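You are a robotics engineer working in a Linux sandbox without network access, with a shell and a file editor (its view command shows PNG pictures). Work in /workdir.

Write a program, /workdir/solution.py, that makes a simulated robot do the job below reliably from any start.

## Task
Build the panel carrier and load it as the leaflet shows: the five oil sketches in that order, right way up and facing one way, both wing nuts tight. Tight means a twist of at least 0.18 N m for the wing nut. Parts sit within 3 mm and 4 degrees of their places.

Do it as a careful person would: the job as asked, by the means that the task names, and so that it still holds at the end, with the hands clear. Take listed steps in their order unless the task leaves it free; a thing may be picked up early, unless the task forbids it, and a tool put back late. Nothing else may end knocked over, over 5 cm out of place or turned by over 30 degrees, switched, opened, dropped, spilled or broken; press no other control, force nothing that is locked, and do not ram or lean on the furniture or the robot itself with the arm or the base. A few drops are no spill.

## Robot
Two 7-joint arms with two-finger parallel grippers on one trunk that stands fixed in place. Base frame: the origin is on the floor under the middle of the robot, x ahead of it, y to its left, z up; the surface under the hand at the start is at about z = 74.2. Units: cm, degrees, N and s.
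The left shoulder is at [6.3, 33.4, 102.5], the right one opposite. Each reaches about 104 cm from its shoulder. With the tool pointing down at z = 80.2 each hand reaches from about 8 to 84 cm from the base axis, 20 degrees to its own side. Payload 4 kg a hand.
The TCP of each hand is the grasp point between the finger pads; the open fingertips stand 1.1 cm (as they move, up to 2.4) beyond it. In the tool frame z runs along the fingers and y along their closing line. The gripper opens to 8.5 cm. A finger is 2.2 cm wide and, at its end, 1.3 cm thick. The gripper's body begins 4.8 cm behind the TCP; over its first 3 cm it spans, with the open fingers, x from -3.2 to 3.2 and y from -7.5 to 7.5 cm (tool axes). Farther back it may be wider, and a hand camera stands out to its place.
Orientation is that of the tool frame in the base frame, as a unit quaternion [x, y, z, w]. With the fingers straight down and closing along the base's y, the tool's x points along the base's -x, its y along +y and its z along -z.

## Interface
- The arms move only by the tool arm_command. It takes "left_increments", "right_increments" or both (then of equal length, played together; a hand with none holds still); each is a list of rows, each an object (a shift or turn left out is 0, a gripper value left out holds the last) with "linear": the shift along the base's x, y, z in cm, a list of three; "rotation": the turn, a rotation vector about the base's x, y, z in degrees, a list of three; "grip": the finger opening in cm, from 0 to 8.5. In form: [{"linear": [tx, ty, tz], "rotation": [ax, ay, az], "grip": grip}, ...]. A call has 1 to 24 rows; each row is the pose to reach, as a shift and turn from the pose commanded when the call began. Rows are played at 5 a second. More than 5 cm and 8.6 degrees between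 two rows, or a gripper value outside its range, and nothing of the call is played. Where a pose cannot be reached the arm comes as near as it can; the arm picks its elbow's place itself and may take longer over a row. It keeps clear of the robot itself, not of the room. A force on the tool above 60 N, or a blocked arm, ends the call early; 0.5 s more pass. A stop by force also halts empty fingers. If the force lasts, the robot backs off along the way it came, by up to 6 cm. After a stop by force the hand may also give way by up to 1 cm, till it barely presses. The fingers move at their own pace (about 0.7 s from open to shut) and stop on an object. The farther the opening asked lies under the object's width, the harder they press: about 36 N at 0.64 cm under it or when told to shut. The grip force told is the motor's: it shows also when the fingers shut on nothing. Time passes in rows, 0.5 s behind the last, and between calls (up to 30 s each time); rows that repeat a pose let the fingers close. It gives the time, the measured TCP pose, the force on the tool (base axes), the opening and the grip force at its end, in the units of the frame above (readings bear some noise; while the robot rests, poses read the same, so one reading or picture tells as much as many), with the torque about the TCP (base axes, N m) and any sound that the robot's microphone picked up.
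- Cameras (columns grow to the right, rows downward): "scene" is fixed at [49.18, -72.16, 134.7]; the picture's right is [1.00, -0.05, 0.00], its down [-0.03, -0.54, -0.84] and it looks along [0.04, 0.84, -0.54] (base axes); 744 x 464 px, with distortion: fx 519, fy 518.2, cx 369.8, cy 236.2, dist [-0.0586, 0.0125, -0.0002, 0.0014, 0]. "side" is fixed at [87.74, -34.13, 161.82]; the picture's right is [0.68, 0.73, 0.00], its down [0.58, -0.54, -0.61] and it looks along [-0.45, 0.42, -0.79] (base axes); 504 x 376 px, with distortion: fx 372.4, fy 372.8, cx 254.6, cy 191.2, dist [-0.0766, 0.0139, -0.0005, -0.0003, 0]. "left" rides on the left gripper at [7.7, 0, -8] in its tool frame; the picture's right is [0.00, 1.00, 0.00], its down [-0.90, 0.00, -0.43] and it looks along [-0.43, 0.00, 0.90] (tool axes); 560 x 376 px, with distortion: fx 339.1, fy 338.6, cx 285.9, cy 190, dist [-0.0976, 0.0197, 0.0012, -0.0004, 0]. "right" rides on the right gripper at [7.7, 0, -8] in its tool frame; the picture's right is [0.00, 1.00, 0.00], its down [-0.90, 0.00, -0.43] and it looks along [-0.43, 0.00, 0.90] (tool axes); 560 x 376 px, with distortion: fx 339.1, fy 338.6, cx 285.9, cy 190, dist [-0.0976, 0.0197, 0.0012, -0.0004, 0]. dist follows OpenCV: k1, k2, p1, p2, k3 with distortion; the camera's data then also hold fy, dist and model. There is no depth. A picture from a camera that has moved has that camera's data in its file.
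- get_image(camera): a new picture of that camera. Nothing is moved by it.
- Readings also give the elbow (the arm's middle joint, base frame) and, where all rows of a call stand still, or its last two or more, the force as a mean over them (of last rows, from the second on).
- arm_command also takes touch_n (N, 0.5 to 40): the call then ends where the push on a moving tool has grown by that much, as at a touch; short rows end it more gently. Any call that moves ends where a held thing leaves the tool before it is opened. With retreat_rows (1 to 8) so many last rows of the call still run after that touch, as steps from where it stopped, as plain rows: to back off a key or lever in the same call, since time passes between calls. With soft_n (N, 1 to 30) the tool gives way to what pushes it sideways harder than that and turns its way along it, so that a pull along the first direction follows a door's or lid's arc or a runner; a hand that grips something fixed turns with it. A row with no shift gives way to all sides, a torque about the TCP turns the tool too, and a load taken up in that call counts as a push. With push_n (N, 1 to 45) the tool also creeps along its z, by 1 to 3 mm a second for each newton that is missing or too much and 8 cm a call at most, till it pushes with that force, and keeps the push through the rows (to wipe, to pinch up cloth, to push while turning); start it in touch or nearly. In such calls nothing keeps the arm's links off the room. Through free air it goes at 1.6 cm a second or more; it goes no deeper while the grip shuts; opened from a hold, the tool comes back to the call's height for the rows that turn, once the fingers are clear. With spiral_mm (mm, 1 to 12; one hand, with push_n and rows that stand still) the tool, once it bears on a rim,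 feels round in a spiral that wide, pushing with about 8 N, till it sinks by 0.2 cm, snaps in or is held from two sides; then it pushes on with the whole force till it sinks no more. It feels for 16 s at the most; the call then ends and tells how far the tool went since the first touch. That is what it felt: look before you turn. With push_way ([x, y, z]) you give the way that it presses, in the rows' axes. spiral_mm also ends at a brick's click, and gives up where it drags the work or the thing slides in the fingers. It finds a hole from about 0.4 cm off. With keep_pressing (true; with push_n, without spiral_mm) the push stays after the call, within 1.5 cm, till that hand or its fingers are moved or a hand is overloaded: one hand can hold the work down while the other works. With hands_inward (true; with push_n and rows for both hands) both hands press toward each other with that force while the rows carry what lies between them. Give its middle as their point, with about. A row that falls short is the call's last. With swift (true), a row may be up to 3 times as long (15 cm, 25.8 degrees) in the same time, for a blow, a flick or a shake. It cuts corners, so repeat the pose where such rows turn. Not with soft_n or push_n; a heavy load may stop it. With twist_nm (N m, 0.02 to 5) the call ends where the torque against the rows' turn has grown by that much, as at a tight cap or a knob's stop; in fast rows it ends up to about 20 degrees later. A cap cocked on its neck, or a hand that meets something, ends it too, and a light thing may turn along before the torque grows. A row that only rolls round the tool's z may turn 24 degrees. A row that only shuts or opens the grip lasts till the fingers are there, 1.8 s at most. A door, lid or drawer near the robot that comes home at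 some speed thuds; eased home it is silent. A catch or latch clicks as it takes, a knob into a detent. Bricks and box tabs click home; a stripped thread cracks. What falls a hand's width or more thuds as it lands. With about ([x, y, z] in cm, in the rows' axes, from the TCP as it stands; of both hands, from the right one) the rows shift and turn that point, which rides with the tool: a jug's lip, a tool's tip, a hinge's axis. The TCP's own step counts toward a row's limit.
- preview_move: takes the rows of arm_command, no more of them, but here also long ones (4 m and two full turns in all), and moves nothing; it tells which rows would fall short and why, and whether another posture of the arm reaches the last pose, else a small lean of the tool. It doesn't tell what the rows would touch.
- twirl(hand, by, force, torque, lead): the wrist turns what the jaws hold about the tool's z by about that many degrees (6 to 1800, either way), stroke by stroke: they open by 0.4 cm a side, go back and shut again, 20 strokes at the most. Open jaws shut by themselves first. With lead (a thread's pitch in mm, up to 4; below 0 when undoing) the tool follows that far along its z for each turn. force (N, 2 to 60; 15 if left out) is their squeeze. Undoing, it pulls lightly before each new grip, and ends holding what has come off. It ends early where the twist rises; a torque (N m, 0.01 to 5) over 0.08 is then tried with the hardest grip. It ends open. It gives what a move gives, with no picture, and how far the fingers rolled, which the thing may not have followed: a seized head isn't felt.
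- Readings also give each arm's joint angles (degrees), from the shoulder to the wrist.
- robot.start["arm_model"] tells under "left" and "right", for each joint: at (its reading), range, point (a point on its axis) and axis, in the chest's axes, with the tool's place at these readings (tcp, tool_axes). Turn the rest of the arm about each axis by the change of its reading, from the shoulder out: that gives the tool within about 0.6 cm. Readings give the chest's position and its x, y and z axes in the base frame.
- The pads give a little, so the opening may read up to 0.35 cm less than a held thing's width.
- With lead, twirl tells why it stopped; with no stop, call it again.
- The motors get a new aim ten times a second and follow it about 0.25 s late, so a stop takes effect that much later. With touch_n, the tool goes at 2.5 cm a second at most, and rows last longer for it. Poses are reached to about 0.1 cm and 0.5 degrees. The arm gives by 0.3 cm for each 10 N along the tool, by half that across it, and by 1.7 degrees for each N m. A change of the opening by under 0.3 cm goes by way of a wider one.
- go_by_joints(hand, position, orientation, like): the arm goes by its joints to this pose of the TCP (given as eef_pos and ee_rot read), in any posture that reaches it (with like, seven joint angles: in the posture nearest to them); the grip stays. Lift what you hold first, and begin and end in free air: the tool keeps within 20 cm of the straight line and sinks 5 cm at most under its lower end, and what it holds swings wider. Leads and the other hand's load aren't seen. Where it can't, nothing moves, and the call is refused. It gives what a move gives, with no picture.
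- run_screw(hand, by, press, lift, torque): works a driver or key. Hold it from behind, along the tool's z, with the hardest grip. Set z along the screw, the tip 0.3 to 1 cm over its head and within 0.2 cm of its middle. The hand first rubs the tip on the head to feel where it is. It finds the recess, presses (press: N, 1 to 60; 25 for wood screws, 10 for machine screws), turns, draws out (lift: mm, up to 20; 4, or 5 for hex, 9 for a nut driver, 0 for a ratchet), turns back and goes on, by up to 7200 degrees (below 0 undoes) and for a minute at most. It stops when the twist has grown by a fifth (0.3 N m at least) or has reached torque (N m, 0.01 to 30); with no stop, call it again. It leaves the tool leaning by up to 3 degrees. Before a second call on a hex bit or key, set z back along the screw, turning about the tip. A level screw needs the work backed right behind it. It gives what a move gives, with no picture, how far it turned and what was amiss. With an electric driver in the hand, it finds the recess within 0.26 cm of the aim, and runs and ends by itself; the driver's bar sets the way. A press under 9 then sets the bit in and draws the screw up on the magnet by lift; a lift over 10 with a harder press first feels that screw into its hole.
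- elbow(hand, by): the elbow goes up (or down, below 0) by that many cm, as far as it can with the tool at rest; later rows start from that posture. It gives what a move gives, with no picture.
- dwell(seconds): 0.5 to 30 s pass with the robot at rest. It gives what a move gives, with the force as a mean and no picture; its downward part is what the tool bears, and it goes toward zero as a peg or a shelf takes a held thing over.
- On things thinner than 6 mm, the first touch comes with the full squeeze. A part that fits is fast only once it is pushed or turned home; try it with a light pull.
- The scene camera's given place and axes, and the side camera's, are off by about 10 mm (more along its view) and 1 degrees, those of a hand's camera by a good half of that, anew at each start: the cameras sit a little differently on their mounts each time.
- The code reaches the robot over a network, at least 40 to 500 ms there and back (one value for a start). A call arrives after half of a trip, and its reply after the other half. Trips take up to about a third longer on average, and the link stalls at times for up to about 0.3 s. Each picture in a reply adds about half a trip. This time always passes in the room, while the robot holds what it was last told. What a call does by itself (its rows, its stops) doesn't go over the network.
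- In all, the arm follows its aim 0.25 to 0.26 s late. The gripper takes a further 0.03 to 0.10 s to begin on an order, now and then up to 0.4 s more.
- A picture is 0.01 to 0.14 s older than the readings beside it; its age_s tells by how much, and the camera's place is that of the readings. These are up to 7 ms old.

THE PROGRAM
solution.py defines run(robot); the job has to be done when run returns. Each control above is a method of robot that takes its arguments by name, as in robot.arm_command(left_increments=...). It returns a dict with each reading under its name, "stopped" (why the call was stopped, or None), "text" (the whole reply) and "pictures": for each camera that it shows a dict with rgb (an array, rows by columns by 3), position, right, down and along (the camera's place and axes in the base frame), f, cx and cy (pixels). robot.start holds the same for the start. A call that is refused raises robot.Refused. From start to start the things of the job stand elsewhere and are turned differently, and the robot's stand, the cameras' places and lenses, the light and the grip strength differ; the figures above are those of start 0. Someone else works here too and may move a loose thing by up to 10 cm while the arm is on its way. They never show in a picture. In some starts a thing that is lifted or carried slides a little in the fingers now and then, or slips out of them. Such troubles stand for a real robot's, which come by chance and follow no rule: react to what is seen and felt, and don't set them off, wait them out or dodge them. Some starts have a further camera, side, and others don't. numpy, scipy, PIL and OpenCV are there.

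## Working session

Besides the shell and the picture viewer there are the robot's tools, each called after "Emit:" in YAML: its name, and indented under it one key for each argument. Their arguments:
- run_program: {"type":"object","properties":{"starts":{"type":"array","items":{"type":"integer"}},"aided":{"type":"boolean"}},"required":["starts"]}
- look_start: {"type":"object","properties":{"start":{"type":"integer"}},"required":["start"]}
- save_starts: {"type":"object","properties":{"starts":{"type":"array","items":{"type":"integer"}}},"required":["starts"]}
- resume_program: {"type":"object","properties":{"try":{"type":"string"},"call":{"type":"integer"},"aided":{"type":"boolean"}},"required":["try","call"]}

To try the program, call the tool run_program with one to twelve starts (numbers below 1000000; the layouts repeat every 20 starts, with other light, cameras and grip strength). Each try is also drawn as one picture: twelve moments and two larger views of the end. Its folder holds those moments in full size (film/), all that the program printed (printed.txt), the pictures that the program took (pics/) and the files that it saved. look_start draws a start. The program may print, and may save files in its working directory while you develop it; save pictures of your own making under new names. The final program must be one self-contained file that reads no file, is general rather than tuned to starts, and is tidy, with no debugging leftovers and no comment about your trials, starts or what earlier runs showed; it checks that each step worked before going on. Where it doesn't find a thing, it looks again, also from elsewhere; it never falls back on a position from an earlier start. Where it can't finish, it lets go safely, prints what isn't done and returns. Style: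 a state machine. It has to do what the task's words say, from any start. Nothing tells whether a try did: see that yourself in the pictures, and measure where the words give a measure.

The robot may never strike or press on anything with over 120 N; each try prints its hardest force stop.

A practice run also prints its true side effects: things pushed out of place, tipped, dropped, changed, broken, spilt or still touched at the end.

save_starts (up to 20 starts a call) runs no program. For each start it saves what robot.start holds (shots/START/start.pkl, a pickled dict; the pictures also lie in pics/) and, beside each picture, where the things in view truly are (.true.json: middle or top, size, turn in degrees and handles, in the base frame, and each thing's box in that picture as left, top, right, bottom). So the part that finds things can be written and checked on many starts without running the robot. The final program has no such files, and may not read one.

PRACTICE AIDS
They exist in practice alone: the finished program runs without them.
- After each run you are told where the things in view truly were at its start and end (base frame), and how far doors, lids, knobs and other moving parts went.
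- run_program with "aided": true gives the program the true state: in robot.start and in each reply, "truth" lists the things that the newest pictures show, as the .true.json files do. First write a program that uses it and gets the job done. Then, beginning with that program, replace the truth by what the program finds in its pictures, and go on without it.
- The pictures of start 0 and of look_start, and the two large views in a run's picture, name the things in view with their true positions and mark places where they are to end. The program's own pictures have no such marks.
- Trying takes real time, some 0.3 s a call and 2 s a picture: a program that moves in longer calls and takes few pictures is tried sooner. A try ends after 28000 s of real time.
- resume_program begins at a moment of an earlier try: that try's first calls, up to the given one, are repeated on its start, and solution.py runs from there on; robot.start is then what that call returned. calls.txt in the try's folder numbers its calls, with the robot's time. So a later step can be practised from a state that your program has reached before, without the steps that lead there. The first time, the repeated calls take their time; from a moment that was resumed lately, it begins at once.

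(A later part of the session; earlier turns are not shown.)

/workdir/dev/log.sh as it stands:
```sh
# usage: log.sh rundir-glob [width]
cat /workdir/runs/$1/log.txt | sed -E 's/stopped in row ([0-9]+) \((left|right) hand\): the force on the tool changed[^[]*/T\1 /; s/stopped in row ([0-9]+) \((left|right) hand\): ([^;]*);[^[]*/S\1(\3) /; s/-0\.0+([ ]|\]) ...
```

```bash
cd /workdir; sh dev/log.sh 019_start1 250 | sed -E 's/S([0-9]+)\(([a-z ]{12})[^)]*\)/S\1(\2)/' | grep -v -E '==|align' | sed -n '/transfer nut/,$p' | cut -c1-130 | head -62; for s in 1 3 4 5; do grep -E ' step |== choose' runs/019_start$s/log.txt | awk '/step/{gsub(/\]/,"",$(NF-1)); printf "%s ", $(NF-1)} /choose/{printf "|"}'; echo; done
```

```text
245 p62 transfer nut right [61.54 -13.12 74.21 | 0 0 142.7] [-8.62 0 13.16 | 0 0.0 30.0] [0 0 3.73 | 0 180.0 0] 0.59
249 p63 loose nut [0.15 -0.01 -0.03 | 0 0 -0.2] 0.81 0.66
251 p64 loose nut [0.05 0 0.00 | 0 0 -0.1] 0.73 0.55
251 p64 loose nut [-0.02 0 0 | 0 0 0] 0.71 0.45
254 p64 gripped 0.41 30.10 [-0.01 0.06 0.02 | -0.2 0.1 0]
256 p65 held [-0.08 0.02 0.01 | 0 0.0 0] 0.73 0.42
260 p66 still 0.61 0.36 wide [-0.05 0 0.13 | 0 -3.9 0] 0.77 0.72
260 p66 SLID
260 p66 carrier [0.07 0.02 0.03 | 0 0 -0.1] 0.77 0.64
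263 p67 still 0.70 0.56 wide [-0.11 0 0.21 | 0 -0.7 0] 0.69 0.67
263 p67 carrier [0.01 0 0 | 0 0 0] 0.74 0.58
265 p67 lower T3 [-0.02 -0.04 1.09 | 0 -0.2 0] [-0.7 -0.4  1.1] [-0.03 -0.02 -0.01]
266 p67 spiral None [-0.01 0.01 1.08 | 0.2 0.3 -0.4] [-0.94 -0.35  4.8 ]
267 p67 turned None [0.01 0 1.07 | -13.6 0.9 -178.6] [-4.2  5.1  5.1] [0.08 0.03 0.  ]
268 p67 pull T3 [0.01 -0.01 1.07 | -13.7 0.9 -178.6] [ 0.2  0.  -0.4]
273 p68 carrier [0.03 0.18 -0.01 | 0 0.0 -0.5] 0.68 0.59
277 p68 stroke 0 None [-0.11 0.16 3.99 | 32.7 176.7 -0.4] [ 0.4 -0.6  0.1] [-0.04  0.11  0.01] 1.16
283 p68 stroke 1 None [-0.14 0.15 3.88 | -32.5 -176.5 0.6] [-0.3 -0.6 -0.5] [ 0.   -0.02  0.  ] 1.16
289 p68 stroke 2 None [-0.15 0.14 3.76 | -32.7 -176.8 0] [ 0.6  1.4 -1. ] [ 0.12 -0.05  0.03] 1.16
295 p68 stroke 3 None [-0.11 0.12 3.84 | 32.8 177.0 -0.5] [-0.3  0.5  1.7] [ 0.28 -0.12  0.02] 1.16
299 p69 carrier [0.04 0.04 -0.02 | 0 0 -0.3] 0.56 0.51
303 p69 stroke 4 None [-0.07 0.10 3.85 | 32.9 176.5 0.2] [ 1.4 -1.5  0.3] [-0.03 -0.05  0.04] 1.26
309 p69 stroke 5 None [-0.02 0.07 3.86 | 33.4 176.6 0.5] [-0.1 -1.9  0.6] [-0.03  0.03  0.  ] 1.23
315 p69 stroke 6 None [-0.10 0.08 3.80 | 32.8 176.8 -0.3] [-0.2  1.2  1.1] [ 0.02 -0.04  0.01] 1.25
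321 p69 stroke 7 None [-0.17 0.02 3.84 | 33.1 176.6 -0.2] [ 0.4  0.3 -1.5] [ 0.03 -0.01 -0.01] 1.23
325 p70 carrier [-0.04 0.07 0 | 0 0.0 -0.3] 0.63 0.57
329 p70 stroke 8 None [-0.17 0.17 3.90 | 32.5 176.7 0] [-1.3  0.3  0. ] [-0.01  0.01  0.06] 1.28
335 p70 stroke 9 None [-0.12 0.14 3.90 | 32.9 176.5 -0.9] [-0.1  0.3  0.4] [0.02 0.03 0.03] 1.30
341 p70 stroke 10 None [-0.15 0.07 3.76 | 33.2 176.7 -0.4] [-0.4  0.1 -0.3] [-0.02  0.02  0.04] 1.27
347 p70 stroke 11 None [0.05 0.11 3.81 | 32.5 176.4 -0.4] [0.6 4.4 0.4] [0.07 0.01 0.07] 1.36
351 p71 carrier [-0.01 0.01 0.01 | 0 0 0] 0.63 0.56
355 p71 stroke 12 S5(the torque g) [0.02 -0.02 3.87 | -172.6 50.5 0.8] [-0.5  0.3 -0.9] [-0.01  0.03  0.  ] 1.20
356 p71 step 240.67 [ 0.44 -0.2   0.11] [ 0.   -0.01  0.09] 1.36
357 p71 step 236.48 [1.18 0.69 0.28] [ 0.02 -0.01  0.14] 1.45
358 p71 step 232.57 [ 0.63  0.07 -0.08] [-0.02 -0.02  0.18] 1.45
359 p71 step 228.60 [0.   0.33 0.44] [0.04 0.02 0.23] 1.50
360 p71 step 224.88 [-1.34  1.08 -0.05] [-0.03  0.    0.22] 1.53
361 p71 step 220.69 [-1.22  0.33  0.19] [0.04 0.02 0.24] 1.55
362 p71 step 217.20 [-0.17  0.17 -0.31] [-0.01  0.02  0.25] 1.55
363 p71 step 212.90 [-0.13 -0.02  0.17] [-0.06  0.02  0.33] 1.65
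364 p71 step 211.43 [ 0.4  -0.23 -0.16] [-0.06 -0.06  0.35] 1.65
366 p71 transfer nut left [62.21 14.00 74.20 | 0 0 114.9] [8.62 0 13.16 | 0 0.0 -60.0] [0 0 3.73 | 0 180.0 0] 0.68
371 p72 loose nut [0.05 0.07 -0.02 | 0 0 5.7] 0.45 0.51
373 p73 loose nut [0.01 0.01 0 | 0 0 8.6] 0.59 0.47
373 p73 loose nut [0.00 0 0.00 | 0 0.0 0] 0.66 0.63
376 p73 gripped 0.40 31.00 [0.00 -0.04 -0.12 | -0.2 0.1 0.1]
378 p74 held [-0.12 0 0 | 0 0 0] 0.53 0.38
381 p75 still 0.58 0.44 wide [0.08 0 -0.03 | 0 -2.1 0] 0.60 0.45
381 p75 carrier [-0.14 0 -0.04 | 0 0 -0.3] 0.67 0.68
384 p76 still 0.47 0.31 wide [-0.05 0 -0.01 | 0 0.7 0] 0.50 0.43
384 p76 carrier [-0.01 -0.02 0.01 | 0 0 0] 0.62 0.64
386 p76 lower T3 [-0.01 0.04 0.89 | 0.2 0.1 -0.2] [-0.2  0.7 -0.1] [-0.02 -0.02 -0.02]
387 p76 spiral None [0.27 0.13 0.88 | -0.1 0.3 -2.5] [-0.42  1.18  4.52]
388 p76 turned None [0.45 0.23 0.80 | 1.0 -0.2 178.7] [1.4 2.2 3.3] [-0.02  0.04  0.03]
389 p76 pull T5 [0.52 0.19 0.77 | 1.1 -0.1 178.2] [0.3 1.6 0.4]
394 p77 carrier [0.33 0.16 0.01 | 0 0 -2.8] 0.46 0.43
398 p77 stroke 0 None [-0.35 0.01 3.85 | 33.4 176.4 -0.4] [ 0.4 -0.6  0.8] [-0.04 -0.03  0.02] 1.24
404 p77 stroke 1 None [-0.40 0.03 3.80 | -33.1 -176.8 0] [ 1.  -1.4  0.1] [-0.01 -0.03  0.01] 1.24
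410 p77 stroke 2 None [-0.42 -0.07 3.80 | 32.4 176.9 0.2] [-1.   0.6 -0.7] [0.05 0.   0.  ] 1.21
416 p77 stroke 3 None [-0.24 -0.04 3.84 | 32.8 176.7 -0.8] [-1.2  2.6 -0.1] [0.05 0.02 0.01] 1.25
420 p78 carrier [0.01 -0.01 0.01 | 0 0 -0.1] 0.45 0.42
424 p78 stroke 4 None [-0.34 -0.02 3.83 | 32.4 176.8 0.7] [-0.3  0.5 -0.1] [ 0.02 -0.03  0.06] 1.28
|||||||||0.09 0.14 0.18 0.23 0.22 0.24 0.25 0.33 0.35 |0.06 0.16 0.13 0.13 0.18 0.23 0.24 0.34 0.34 |
||||||||||0.06 0.14 0.13 0.22 0.23 0.23  0.31 ||0.09 0.12  0.15 0.15 0.18 0.24 0.29 0.28 |
||||||||| 0.14 0.13  0.23 0.26 0.25 0.28 0.29 |0.01 0.08 0.11 0.18 0.21 0.21 0.24 0.28 0.34 |
||||||||||0.01 0.05  0.25  0.32 |0.18 0.21 0.25   |
```

```bash
cd /workdir; wc -l src/*.py dev/*.py; cat dev/build.sh; cat solution.py; ls runs | tail -20
```

```text
   163 src/a_geometry.py
    87 src/b_parts.py
   355 src/c_vision.py
   144 src/d_hand.py
   179 src/e_scene.py
   162 src/f_plan.py
   480 src/g_job.py
    80 dev/cal0.py
    11 dev/cal1.py
    27 dev/col.py
    23 dev/col2.py
    13 dev/cue1.py
     5 dev/dbg.py
    62 dev/devrun.py
    75 dev/dims.py
    12 dev/dims1.py
   308 dev/f_job_old.py
    24 dev/find1.py
    18 dev/find2.py
    17 dev/find3.py
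    12 dev/find4.py
    11 dev/find5.py
    11 dev/leaf1.py
    33 dev/lv.py
    15 dev/m.py
    14 dev/meas0.py
    10 dev/mont.py
    27 dev/plan1.py
    11 dev/reach.py
    29 dev/survey_solution.py
    12 dev/t1.py
     8 dev/t2.py
    13 dev/truth.py
  2451 total
cd /workdir; cat src/[a-z]_*.py > carrier.py
import sys
sys.path.insert(0,'/workdir/dev')
import devrun
from carrier import *
def hook(job,state):
    h=job.transfer.hand; n=h.name
    for k in range(12):
        st=h.shift((0,0,1.2),rest=0)
        r=job.robot.get_image(camera='scene')
        T=[(t['centre'],t['tilt'],t['foot_top_z']) for t in r.get('truth',[]) if 'blue' in t['name']] if isinstance(r.get('truth'),list) else str(r.get('truth'))[:200]
        job.note(k,st,h.tool,h.opening,h.reading[n+'_grasp_force'],h.force,h.reading['t'],T)
        if st or h.opening<0.1: job.note(h.reading['text']); break
def run(robot):
    devrun.main(robot,'/workdir/runs/019_start6/s0116_carry.pkl',hook)
007_start1
008_start1
009_start1
010_start1
011_start1
012_start1
013_start1
014_start1
015_start1
016_start1
017_start1
018_start1
018_start2
019_start1
019_start2
019_start3
019_start4
019_start5
019_start6
020_start6
```

```bash
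cd /workdir; cat src/a_geometry.py src/b_parts.py
```

```text
import copy
import itertools
import math

import cv2
import numpy as np
from scipy import fft
from scipy.optimize import least_squares
from scipy.spatial import ConvexHull, cKDTree
from scipy.spatial.transform import Rotation

UP = np.array([0.0, 0.0, 1.0])


# ---------------------------------------------------------------- poses (4 x 4, cm, degrees)

def pose(position=(0, 0, 0), turn=(0, 0, 0)):
    """The pose with this position and this rotation vector."""
    matrix = np.eye(4)
    matrix[:3, :3] = Rotation.from_rotvec(np.array(turn, float), degrees=True).as_matrix()
    matrix[:3, 3] = position
    return matrix


def upright(position, yaw):
    return pose(position, (0, 0, yaw))


def lifted(place, height):
    return pose((0, 0, height)) @ place


def inverse(matrix):
    return np.linalg.inv(matrix)


def apply(matrix, points):
    return np.asarray(points, float) @ matrix[:3, :3].T + matrix[:3, 3]


def turn_of(matrix):
    return Rotation.from_matrix(matrix[:3, :3]).as_rotvec(degrees=True)


def yaw_of(matrix):
    return math.degrees(math.atan2(matrix[1, 0], matrix[0, 0]))


def tilt_of(matrix):
    return math.degrees(math.acos(min(1.0, max(-1.0, matrix[2, 2]))))


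def wrap(angle, period=360.0):
    return (angle + period / 2) % period - period / 2


def unit(vectors):
    vectors = np.asarray(vectors, float)
    return vectors / (np.linalg.norm(vectors, axis=-1, keepdims=True) + 1e-12)


def distance(a, b):
    """The level distance between two poses."""
    return float(np.linalg.norm(a[:2, 3] - b[:2, 3]))


def from_axes(position, axes):
    left, _, right = np.linalg.svd(np.array(axes, float).T)
    matrix = pose(position)
    matrix[:3, :3] = left @ right
    return matrix


HALF_TURN = upright((0, 0, 0), 180)


# ---------------------------------------------------------------- shapes

def box(x, y, z):
    return np.array(list(itertools.product(x, y, z)), float)


def ring(centre, u, v, count=20):
    angles = np.linspace(0, 2 * np.pi, count, endpoint=False)[:, None]
    return np.array(centre, float) + np.cos(angles) * u + np.sin(angles) * v


def cylinder(start, end, radius, end_radius=None):
    axis = unit(np.subtract(end, start))
    u = unit(np.cross(axis, (0.0, 1.0, 0.0) if abs(axis[1]) < 0.9 else UP))
    v = np.cross(axis, u)
    end_radius = end_radius or radius
    return np.vstack([ring(start, radius * u, radius * v), ring(end, end_radius * u, end_radius * v)])


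class Solids:
    """A union of convex solids, each given by its corners."""

    def __init__(self, solids):
        self.solids = solids
        self.hulls = [ConvexHull(solid) for solid in solids]
        self.planes = [np.unique(np.round(hull.equations, 6), axis=0) for hull in self.hulls]
        self.corners = np.vstack(solids)
        self.low, self.high = self.corners.min(0), self.corners.max(0)

    def clearance(self, points):
        """About how far each point lies outside."""
        return np.min([(points @ p[:, :3].T + p[:, 3]).max(1) for p in self.planes], axis=0)

    def hides(self, points, eye, grow=-0.01):
        """Which points lie behind the solids, seen from the eye."""
        hidden = np.zeros(len(points), bool)
        for planes in self.planes:
            at_point = points @ planes[:, :3].T + planes[:, 3] - grow
            slope = planes[:, :3] @ eye + planes[:, 3] - grow - at_point
            slope[np.abs(slope) < 1e-9] = 1e-9
            crossing = -at_point / slope
            enter = np.where(slope < 0, crossing, 0).max(1)
            leave = np.where(slope > 0, crossing, 1).min(1)
            hidden |= np.maximum(enter, 0) < np.minimum(leave, 1)
        return hidden


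class Shape(Solids):
    """Solids with sample points on their edges and round the holes in their top."""

    def __init__(self, solids, holes=(), spacing=0.25, least=1):
        super().__init__(solids)
        self.holes = holes
        edges = [edge for hull in self.hulls for edge in self._edges(hull)]
        for centre, radius in holes:
            rim = ring(centre, (radius, 0, 0), (0, radius, 0))
            edges += [(a, b, UP, UP) for a, b in zip(rim, np.roll(rim, 1, 0))]
        samples, weights = [], []
        for a, b, first, second in edges:
            count = max(least, round(np.linalg.norm(b - a) / spacing))
            samples += [(a + (b - a) * (k + 0.5) / count, unit(b - a), first, second) for k in range(count)]
            weights += [min(1.0, (6 / count) ** 0.5)] * count
        points, tangents, first, second = np.array(samples).transpose(1, 0, 2)
        cosine = (first * second).sum(1)
        sharp = (cosine < 0.8) | (cosine > 0.9999)
        outside = points + 0.004 * (first + second)
        across = 0.02 * unit(first - second) * sharp[:, None]
        keep = np.minimum(self.clearance(outside + across), self.clearance(outside - across)) > 0
        self.points, self.tangents, self.sharp = points[keep], tangents[keep], sharp[keep]
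        self.normals, self.weights = np.stack([first[keep], second[keep]]), np.array(weights)[keep]

    @staticmethod
    def _edges(hull):
        for i, neighbours in enumerate(hull.neighbors):
            for j in neighbours[neighbours > i]:
                first, second = hull.equations[i, :3], hull.equations[j, :3]
                if first @ second < 0.9999:
                    a, b = hull.points[np.intersect1d(hull.simplices[i], hull.simplices[j])]
                    yield a, b, first, second

    def outline(self, eye):
        """The edge samples that show from the eye, as rows: point, tangent, outward way on a silhouette, weight."""
        facing = ((eye - self.points) * self.normals).sum(2) > 0
        shown = np.where(self.sharp, facing.any(0), facing[0] != facing[1])
        shown[shown] = ~self.hides(self.points[shown], eye)
        outward = self.normals.sum(0) * (facing[0] != facing[1])[:, None]
        return np.c_[self.points, self.tangents, outward, self.weights][shown]


# ---------------------------------------------------------------- the parts
# Each part's frame has its origin in the middle of its foot, x along its length and z up.

HOUSING_Z, DECK_Z = 1.2, 1.7
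ROD_X, ROD_TOP = 8.62, 14.05
BOARD_TOP, BORE_Y, GROOVE_PITCH, GROOVE_FLOOR = 10.86, -0.4, 2.0, 0.6
SKETCH_TOP, SLOT_Z = 10.0, 0.6
BAR_TOP, GRIP_Z = 1.1, 4.33
HUB_TOP, NUT_TOP, THREAD_PITCH = 1.0, 2.26, 0.1
NUT_SEAT_Z = HOUSING_Z + BOARD_TOP + BAR_TOP
LEAFLET_WIDTH, LEAFLET_DEPTH, LEAFLET_HEIGHT = 42.0, 18.6, 26.5


def base_shape():
    width = (-5.8, 5.8)
    solids = [box((-10.8, 10.8), width, (0, HOUSING_Z))]
    solids += [box(x, width, (HOUSING_Z, DECK_Z)) for x in ((-10.8, -9.48), (-6.95, 6.95), (9.48, 10.8))]
    solids += [cylinder((x, 0, HOUSING_Z), (x, 0, ROD_TOP), 0.29) for x in (-ROD_X, ROD_X)]
    return Shape(solids)


def board_shape():
    """The grooves are on the +y side."""
    walls = [-5.6] + [k * GROOVE_PITCH + side * 0.28 for k in range(-2, 3) for side in (-1, 1)] + [5.6]
    solids = [box((-5.6, 5.6), (-1.2, GROOVE_FLOOR), (0, BOARD_TOP))]
    solids += [box(rib, (GROOVE_FLOOR, 1.2), (0, BOARD_TOP)) for rib in zip(walls[::2], walls[1::2])]
    return Shape(solids, [((0, BORE_Y, BOARD_TOP), 0.355)], spacing=0.2)


def handle_shape():
    solids = [box((-10.4, 10.4), (-1.5, 1.5), (0, BAR_TOP)), cylinder((-3.6, 0, GRIP_Z), (3.6, 0, GRIP_Z), 0.45)]
    solids += [cylinder((x, 0, BAR_TOP), (x, 0, GRIP_Z - 0.8), 0.45) for x in (-4.5, 4.5)]
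    return Shape(solids, [((x, 0, BAR_TOP), 0.365) for x in (-ROD_X, ROD_X)], spacing=0.2)


def nut_shape():
    wings = [cylinder((x, -0.2, 1.58), (x, 0.2, 1.58), 0.66) for x in (-1.2, 1.2)]
    return Shape([cylinder((0, 0, 0), (0, 0, HUB_TOP), 0.85)] + wings, [((0, 0, HUB_TOP), 0.31)], spacing=0.1)


def leaflet_shape():
    """The origin is the middle of the lower edge; the sheet leans back toward +y."""
    side = [(0, 0), (LEAFLET_DEPTH, LEAFLET_HEIGHT), (LEAFLET_DEPTH, 0)]
    return Shape([np.array([(x, y, z) for x in (-LEAFLET_WIDTH / 2, LEAFLET_WIDTH / 2) for y, z in side])],
                 spacing=0.5)


BASE, BOARD, HANDLE, NUT, LEAFLET = base_shape(), board_shape(), handle_shape(), nut_shape(), leaflet_shape()
SKETCH = Shape([box((-7.5, 7.5), (-0.2, 0.2), (0, SKETCH_TOP))], least=6)
STAND = Shape([box((-5.5, 5.5), (-13.5, 13.5), (0, 2.4))])


class Thing:
    """A part on the table, and where it was last seen."""

    def __init__(self, name, shape, place=None):
        self.name, self.shape, self.pose = name, shape, place
        self.colour = name if shape is SKETCH else None


# ---------------------------------------------------------------- the gripper, in its tool frame

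WRIST_BACK = 30.95
CAMERA_MOUNT = pose((7.695, 0, -7.97), (-19.98, -19.98, 88.38))


def fingertip(opening):
    """How far the fingertips stand beyond the TCP."""
    return 2.38 - 1.28 * (max(opening - 0.6, 0.0) / 7.9) ** 2


def fingers(opening):
    tip, half = fingertip(opening), opening / 2
    solids = []
    for side in (-1, 1):
        solids.append(box((-1.1, 1.1), (side * half, side * (half + 1.35)), (tip - 3.8, tip)))
        solids.append(box((-1.5, 1.5), (side * half, side * (half + 1.9)), (tip - 6, tip - 2.6)))
        solids.append(box((-1.9, 1.9), (0, side * min(7.5, half + 5.8)), (-8, tip - 5.0)))
    return solids


def hand_solids(opening):
    body = [box((-3.5, 3.5), (-6.5, 6.5), (-9, -4.8)), box((-6.5, 5), (-5, 5), (-30, -9)),
            box((4.5, 11.5), (-2.5, 2.5), (-13, -6.3)), box((4, 9), (-5, 5), (-22, -15))]
    return fingers(opening) + body
```

```bash
cd /workdir; cat src/c_vision.py
```

```text
# ---------------------------------------------------------------- pictures

TABLE_COLOUR = np.array([108.0, 126.0, 108.0])
HUES = {'red': 3, 'yellow': 44, 'green': 128, 'blue': 214, 'purple': 272}


def told_pose(picture):
    return from_axes(picture['position'], [picture['right'], picture['down'], picture['along']])


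class Eye:
    """A hand camera: its mount as told, the error of that mount, and its colour balance."""

    def __init__(self, mount):
        self.mount, self.error, self.gain, self.calibrated = mount, np.zeros(6), np.ones(3), False


class View:
    """One picture of a hand camera."""

    def __init__(self, picture, eye, opening):
        self.eye = eye
        self.rgb = np.asarray(picture['rgb'])[..., :3].astype(np.uint8)
        self.size = np.array(self.rgb.shape[1::-1])
        self.focus = np.array([picture['f'], picture.get('fy', picture['f'])], float)
        self.centre = np.array([picture['cx'], picture['cy']], float)
        self.distortion = np.array(picture.get('dist', np.zeros(5)), float)
        self.told = told_pose(picture)
        self.tool = self.told @ inverse(eye.mount)
        self.fingers = Solids(fingers(opening))

    def camera(self, error=None):
        error = self.eye.error if error is None else error
        return self.told @ pose(error[:3], error[3:6])

    def project(self, points):
        camera = self.camera()
        local = (points - camera[:3, 3]) @ camera[:3, :3]
        x, y = np.moveaxis(local[..., :2] / np.maximum(local[..., 2:], 1e-3), -1, 0)
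        k1, k2, p1, p2, k3 = self.distortion
        r2 = np.minimum(x * x + y * y, 2.0)
        radial = 1 + r2 * (k1 + r2 * (k2 + r2 * k3))
        bent = [x * radial + 2 * p1 * x * y + p2 * (r2 + 2 * x * x), y * radial + p1 * (r2 + 2 * y * y) + 2 * p2 * x * y]
        return np.stack(bent, -1) * self.focus + self.centre

    def inside(self, pixels, margin=0):
        return ((pixels >= margin) & (pixels <= self.size - 1 - margin)).all(-1)

    def unblocked(self, points, others=()):
        """Which points lie in the picture, with neither the fingers nor another thing in front."""
        eye = self.camera()[:3, 3]
        free = self.inside(self.project(points), 4)
        for solids, place, grow in [(self.fingers, self.tool, 0.12)] + [(t.shape, t.pose, 0.06) for t in others]:
            back = inverse(place)
            free[free] = ~solids.hides(apply(back, points[free]), apply(back, eye), grow)
        return free

    def finger_mask(self):
        mask = np.zeros(self.rgb.shape[:2], np.uint8)
        for solid in self.fingers.solids:
            pixels = np.clip(self.project(apply(self.tool, solid)), -3000, 3000)
            cv2.fillConvexPoly(mask, cv2.convexHull(pixels.astype(np.int32)), 1)
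        return cv2.dilate(mask, np.ones((9, 9), np.uint8)) > 0

    def table_mask(self):
        ratio = np.log((self.balanced(1.5) + 1) / TABLE_COLOUR)
        tint = np.linalg.norm(ratio[..., ::2] - ratio[..., 1:2], axis=2)
        green = (tint < 0.11) & (ratio[..., 1] > -0.9) & (ratio[..., 1] < 0.4) & ~self.finger_mask()
        green = cv2.morphologyEx(green.astype(np.uint8), cv2.MORPH_OPEN, np.ones((5, 5)))
        green = cv2.morphologyEx(green, cv2.MORPH_CLOSE, np.ones((9, 9)))
        return cv2.erode(green, np.ones((9, 9)), borderValue=0)

    def balanced(self, blur=0.6):
        return cv2.GaussianBlur(self.rgb.astype(np.float32), (0, 0), blur) * self.eye.gain.astype(np.float32)

    def cue(self, name):
        """A picture that is bright where a thing of that stuff or colour shows."""
        rgb = self.balanced()
        if name == 'wood':
            return np.clip((rgb[..., 0] - 110) / 100, 0, 1)
        if name == 'paper':
            return np.clip((rgb.min(2) - 115) / 40, 0, 1)
        return paint(rgb, name)


def paint(rgb, colour):
    """How much each pixel looks like that paint, from 0 to 1."""
    hue, saturation, value = cv2.split(cv2.cvtColor(rgb.astype(np.float32) / 255, cv2.COLOR_RGB2HSV))
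    width, least = {'red': (10, 0.3), 'yellow': (12, 0.45), 'green': (35, 0.22)}.get(colour, (24, 0.2))
    likeness = np.clip(1.5 - np.abs(wrap(hue - HUES[colour])) / width, 0, 1)
    return likeness * np.clip((saturation - least) / 0.15, 0, 1) * np.clip((value - 0.1) / 0.1, 0, 1)


def sample(image, pixels, method=cv2.INTER_LINEAR):
    return cv2.remap(image, pixels.astype(np.float32), None, method)


class Plan:
    """A level grid over the table, onto which pictures are laid."""

    def __init__(self, low, high, step):
        self.low, self.step = np.array(low, float), step
        self.xy = np.stack(np.meshgrid(*(np.arange(a, b, step) for a, b in zip(low, high)), indexing='ij'), -1)

    def point(self, index):
        return self.low + self.step * np.asarray(index)

    def pixels(self, view, z):
        return view.project(np.dstack([self.xy, np.full(self.xy.shape[:2], z)]))


# ---------------------------------------------------------------- calibrating a hand camera on the table's grain

def balance(eye, views, table_z):
    """Sets the eye's gain so that the commonest colour on the table becomes TABLE_COLOUR."""
    plan = Plan((36, -50), (70, 50), 0.7)
    colours = []
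    for view in views:
        pixels = plan.pixels(view, table_z)
        free = sample((~view.finger_mask()).astype(np.float32), pixels) > 0.99
        colours.append(sample(cv2.blur(view.rgb, (5, 5)), pixels)[free])
    colours = np.log(np.vstack(colours) + 1.0)
    tints = colours[:, ::2] - colours[:, 1:2]
    near = np.ones(len(colours), bool)
    for radius in (0.2, 0.1, 0.07, 0.07):
        near = np.linalg.norm(tints - np.median(tints[near], 0), axis=1) < radius
    eye.gain = TABLE_COLOUR / np.exp(np.median(colours[near], 0))


def table_grain(view, plan, z):
    pixels = plan.pixels(view, z)
    mask = sample(view.table_mask(), pixels, cv2.INTER_NEAREST).astype(np.float32)
    grey = sample(np.log(view.rgb.astype(np.float32).mean(2) + 10), pixels, cv2.INTER_CUBIC) * mask
    fine, coarse = (cv2.GaussianBlur(grey, (0, 0), s) / (cv2.GaussianBlur(mask, (0, 0), s) + 1e-6) for s in (1, 4))
    return (fine - coarse) * mask, mask


def match_grain(first, second, reach, half=16, cell=32):
    """Pairs of grid indices where two laid-out pictures show the same patch of table."""
    shared = cv2.erode(first[1] * second[1], np.ones((2 * half + 1,) * 2), borderValue=0)
    detail = cv2.cornerMinEigenVal(first[0], half) * shared
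    border = half + reach
    spots = []
    for row, column in itertools.product(*(range(border, n - border - cell, cell) for n in detail.shape)):
        _, best, _, (u, v) = cv2.minMaxLoc(detail[row:row + cell, column:column + cell])
        if best > 0:
            spots.append((best, row + v, column + u))
    pairs = []
    for _, row, column in sorted(spots, reverse=True)[:40]:
        score = cv2.matchTemplate(second[0][row - border:row + border + 1, column - border:column + border + 1],
                                  first[0][row - half:row + half + 1, column - half:column + half + 1],
                                  cv2.TM_CCOEFF_NORMED)
        _, best, _, (u, v) = cv2.minMaxLoc(score)
        if best < 0.65 or min(u, v) == 0 or max(u, v) == 2 * reach:
            continue
        near = score[v - 1:v + 2, u - 1:u + 2].astype(float)
        slope = np.array([near[2, 1] - near[0, 1], near[1, 2] - near[1, 0]]) / 2
        mixed = (near[2, 2] + near[0, 0] - near[0, 2] - near[2, 0]) / 4
        bend = np.array([[near[2, 1] + near[0, 1] - 2 * best, mixed], [mixed, near[1, 2] + near[1, 0] - 2 * best]])
        if np.linalg.det(bend) > 1e-6:
            shift = np.array([v, u]) - reach - np.linalg.solve(bend, slope)
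            pairs.append(((row, column), (row + shift[0], column + shift[1])))
    return pairs


def calibrate(eye, views, table_z):
    """Sets the eye's mount error so that all views agree on the table.

    Returns the table's height and the median disagreement, or None where too little table shows.
    """
    balance(eye, views, table_z)
    plan = Plan((18, -60), (85, 60), 0.125)
    prior = np.array([1, 1, 1, 1, 1, 1, 2.0])
    start = np.r_[np.zeros(6), table_z]
    for reach in (22, 4):
        grains = [table_grain(view, plan, table_z) for view in views]
        matches = [(i, j, *plan.point(pair)) for i, j in itertools.combinations(range(len(views)), 2)
                   for pair in match_grain(grains[i], grains[j], reach)]
        if len(matches) < 100:
            return None
        which = np.array([match[:2] for match in matches])
        points = np.dstack([np.array([match[2:] for match in matches]), np.full(which.shape, table_z)])
        cameras = np.array([view.camera() for view in views])[which]
        rays = np.einsum('mkji,mkj->mki', cameras[..., :3, :3], points - cameras[..., :3, 3])

        def disagreement(values):
            moved = np.array([view.camera(values) for view in views])[which]
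            ways = np.einsum('mkij,mkj->mki', moved[..., :3, :3], rays)
            hits = moved[..., :2, 3] + ways[..., :2] * ((values[6] - moved[..., 2, 3]) / ways[..., 2])[..., None]
            return np.r_[(hits[:, 0] - hits[:, 1]).ravel(), 0.02 * (values - start) / prior]

        values = np.r_[eye.error, table_z]
        for scale in (0.3, 0.04):
            values = least_squares(disagreement, values, loss='cauchy', f_scale=scale).x
        eye.error, table_z = values[:6], float(values[6])
    return table_z, float(np.median(np.abs(disagreement(values))))


# ---------------------------------------------------------------- finding things from above

def footprint(shape, level, margin):
    """The template of a shape's plan at a level: a function giving (inside, counts) for points of its frame."""
    def template(xy):
        points = np.c_[xy, np.full(len(xy), level)]
        inside = shape.clearance(points) < 0
        for centre, radius in shape.holes:
            inside &= np.linalg.norm(xy - centre[:2], axis=1) > radius
        return inside, (np.abs(xy) < shape.high[:2] + margin).all(1)
    return template


def top_edge(xy):
    """The template of a sketch: paint on its top edge, and none behind or beside it."""
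    x, y = np.abs(xy[:, 0]), xy[:, 1]
    return (x < 7.5) & (y < 0.2), (y > -0.3) & (y < np.where(x < 7.5, 1.0, 0.2)) & (x < 10)


def lower_edge(xy):
    """The template of the leaflet: paper behind its lower edge, and none before or beside it."""
    half = LEAFLET_WIDTH / 2
    x, y = np.abs(xy[:, 0]), xy[:, 1]
    return (y > 0) & (x < half), (y > -2.5) & (y < 1.5) & (x < half + 3)


def candidates(views, cue, z, template, radius, yaws, region, count=8):
    """Upright poses at height z where the template best fits the cue, as (score, pose), best first."""
    step = min(0.16 + radius / 55, 0.5)
    plan = Plan(np.subtract(region[0], radius), np.add(region[1], radius), step)
    total, weight = 0, 1e-6
    for view in views:
        pixels = plan.pixels(view, z)
        seen = sample((~view.finger_mask()).astype(np.float32), pixels)
        total, weight = total + seen * sample(view.cue(cue), pixels), weight + seen
    image = (total / weight).astype(np.float32)
    half = int(radius / step)
    size = [fft.next_fast_len(n, real=True) for n in image.shape]
    spectrum, squares = fft.rfft2(image, size), fft.rfft2(image * image, size)
    offsets = np.stack(np.meshgrid(*[np.arange(-half, half + 1) * step] * 2, indexing='ij'), -1)

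    def correlate(source, kernel):
        return fft.irfft2(source * kernel, size)[2 * half:image.shape[0], 2 * half:image.shape[1]]

    centres = plan.xy[half:-half, half:-half]
    best, best_yaw = np.zeros((2, *centres.shape[:2]))
    for yaw in np.arange(*yaws, math.degrees(2 * step / radius)):
        local = offsets.reshape(-1, 2) @ upright((0, 0, 0), yaw)[:2, :2]
        inside, counts = (a.reshape(offsets.shape[:2])[::-1, ::-1].astype(np.float32) for a in template(local))
        area = counts.sum()
        wanted = (inside - (inside * counts).sum() / area) * counts
        window = fft.rfft2(counts / area, size)
        variance = np.maximum(correlate(squares, window) - correlate(spectrum, window) ** 2, 0)
        score = correlate(spectrum, fft.rfft2(wanted, size)) / np.sqrt((wanted ** 2).sum() * area * (variance + 0.01))
        best_yaw[score > best] = yaw
        best = np.maximum(best, score)
    found = []
    for _ in range(count):
        index = np.unravel_index(best.argmax(), best.shape)
        found.append((float(best[index]), upright((*centres[index], z), best_yaw[index])))
        best[np.linalg.norm(centres - centres[index], axis=2) < max(1.5, radius / 4)] = 0
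    return found


# ---------------------------------------------------------------- fitting a shape's edges to pictures

def edge_samples(parts, place, view, others):
    """The visible edge samples of some parts (things posed relative to place), as Shape.outline gives them."""
    placed = [Thing(part.name, part.shape, place @ part.pose) for part in parts]
    samples = []
    for part, there in zip(parts, placed):
        rows = part.shape.outline(apply(inverse(there.pose), view.camera()[:3, 3]))
        blockers = [thing for thing in placed if thing is not there] + list(others)
        rows = rows[view.unblocked(apply(there.pose, rows[:, :3]), blockers)]
        turn = part.pose[:3, :3].T
        samples.append(np.c_[apply(part.pose, rows[:, :3]), rows[:, 3:6] @ turn, rows[:, 6:9] @ turn, rows[:, 9]])
    return np.vstack(samples)


def uncrowded(pixels, along, across):
    """Leaves out samples beside which another edge runs so close that the two would blur into one."""
    keep = np.ones(len(pixels), bool)
    i, j = cKDTree(pixels).query_pairs(4.0, output_type='ndarray').T
    gap = np.abs(((pixels[i] - pixels[j]) * across[i]).sum(1))
    crowded = (gap > 0.8) & (gap < 3.0) & (np.abs((along[i] * along[j]).sum(1)) > 0.9)
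    keep[i[crowded]] = keep[j[crowded]] = False
    return keep


def trace_edges(image, pixels, along, across, reach):
    """For each sample, the offset of the clearest edge within reach, and how clear it is (0 to 1)."""
    steps = np.arange(-reach - 1, reach + 1.01, 0.5)
    line = pixels[:, None] + steps[None, :, None] * across[:, None]
    profile = sum(sample(image, line + k * along[:, None], cv2.INTER_CUBIC) for k in (-1, 0, 1)) / 3
    slope = np.linalg.norm(profile[:, 2:] - profile[:, :-2], axis=2)
    before, here, after = slope[:, :-2], slope[:, 1:-1], slope[:, 2:]
    steps = steps[2:-2]
    merit = np.sqrt(here) * ((here >= before) & (here >= after)) / (1 + (steps / reach) ** 2)
    pick = np.arange(len(pixels)), merit.argmax(1)
    before, here, after = before[pick], here[pick], after[pick]
    offset = steps[pick[1]] + 0.25 * (before - after) / np.minimum(before + after - 2 * here, -1e-6)
    return np.clip(offset, -reach, reach), np.clip((here - 6) / 24, 0, 1) * (merit[pick] > 0)


class Fit:
    """A fitted pose, with the share of its visible edges that the pictures bear out: of all, and of those across it."""

    def __init__(self, place, support=0.0, cross_support=0.0):
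        self.pose, self.support, self.cross_support = place, support, cross_support


def fit_edges(parts, guess, views, freedom, others=(), reaches=(6, 4, 3, 2, 2), pivot=(0, 0, 0), colour=None):
    """Fits the parts' edges to the views. freedom: how far the guess may be off, along and about its axes.

    With a colour, all that is not of that colour is dimmed first.
    """
    def moved(values):
        return guess @ pose(np.add(pivot, values[:3]), values[3:6]) @ pose(np.negative(pivot))

    images = [view.balanced() * (0.3 + 0.7 * view.cue(colour)[..., None] if colour else 1) for view in views]
    # The seventh value is how many pixels too wide a silhouette looks.
    stiffness = np.diag(0.3 / np.square([*freedom, 0.5]))
    values = np.zeros(7)
    for reach in reaches:
        place = moved(values)
        nudged = [moved(values + 0.01 * axis) for axis in np.eye(7)[:6]]
        rows = []
        for view, image in zip(views, images):
            samples = edge_samples(parts, place, view, others)
            if len(samples) < 5:
                continue
            points = samples[:, :3]
            pixels = view.project(apply(place, points))
            along = unit(view.project(apply(place, points + 0.01 * samples[:, 3:6])) - pixels)
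            across = along[:, ::-1] * (-1, 1)
            shifted = [apply(n, points) for n in nudged] + [apply(place, points + 0.01 * samples[:, 6:9])]
            slopes = ((view.project(np.array(shifted)) - pixels) * across).sum(2).T / 0.01
            slopes[:, 6] = np.sign(slopes[:, 6])
            offsets, clarity = trace_edges(image, pixels + values[6] * slopes[:, 6:] * across, along, across, reach)
            rows.append(np.c_[slopes, offsets, clarity, samples[:, [9, 4]]][uncrowded(pixels, along, across)])
        rows = np.vstack(rows + [np.zeros((0, 11))])
        if len(rows) < 10:
            return Fit(guess)
        slopes, (offsets, clarity, weights, crosswise) = rows[:, :7], rows[:, 7:].T
        change = np.zeros(7)
        for scale in np.geomspace(reach, max(0.7, reach / 4), 8):
            weighted = slopes * (weights * clarity / (1 + ((offsets - slopes @ change) / scale) ** 2))[:, None]
            change = np.linalg.solve(weighted.T @ slopes + stiffness, weighted.T @ offsets - stiffness @ values)
        values = values + change
    borne_out = (np.abs(offsets - slopes @ change) < 1) * clarity
    return Fit(moved(values), *(float(borne_out @ w / (w.sum() + 1e-6)) for w in (weights, weights * crosswise ** 2)))


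def alone(shape):
    return [Thing('', shape, np.eye(4))]
```

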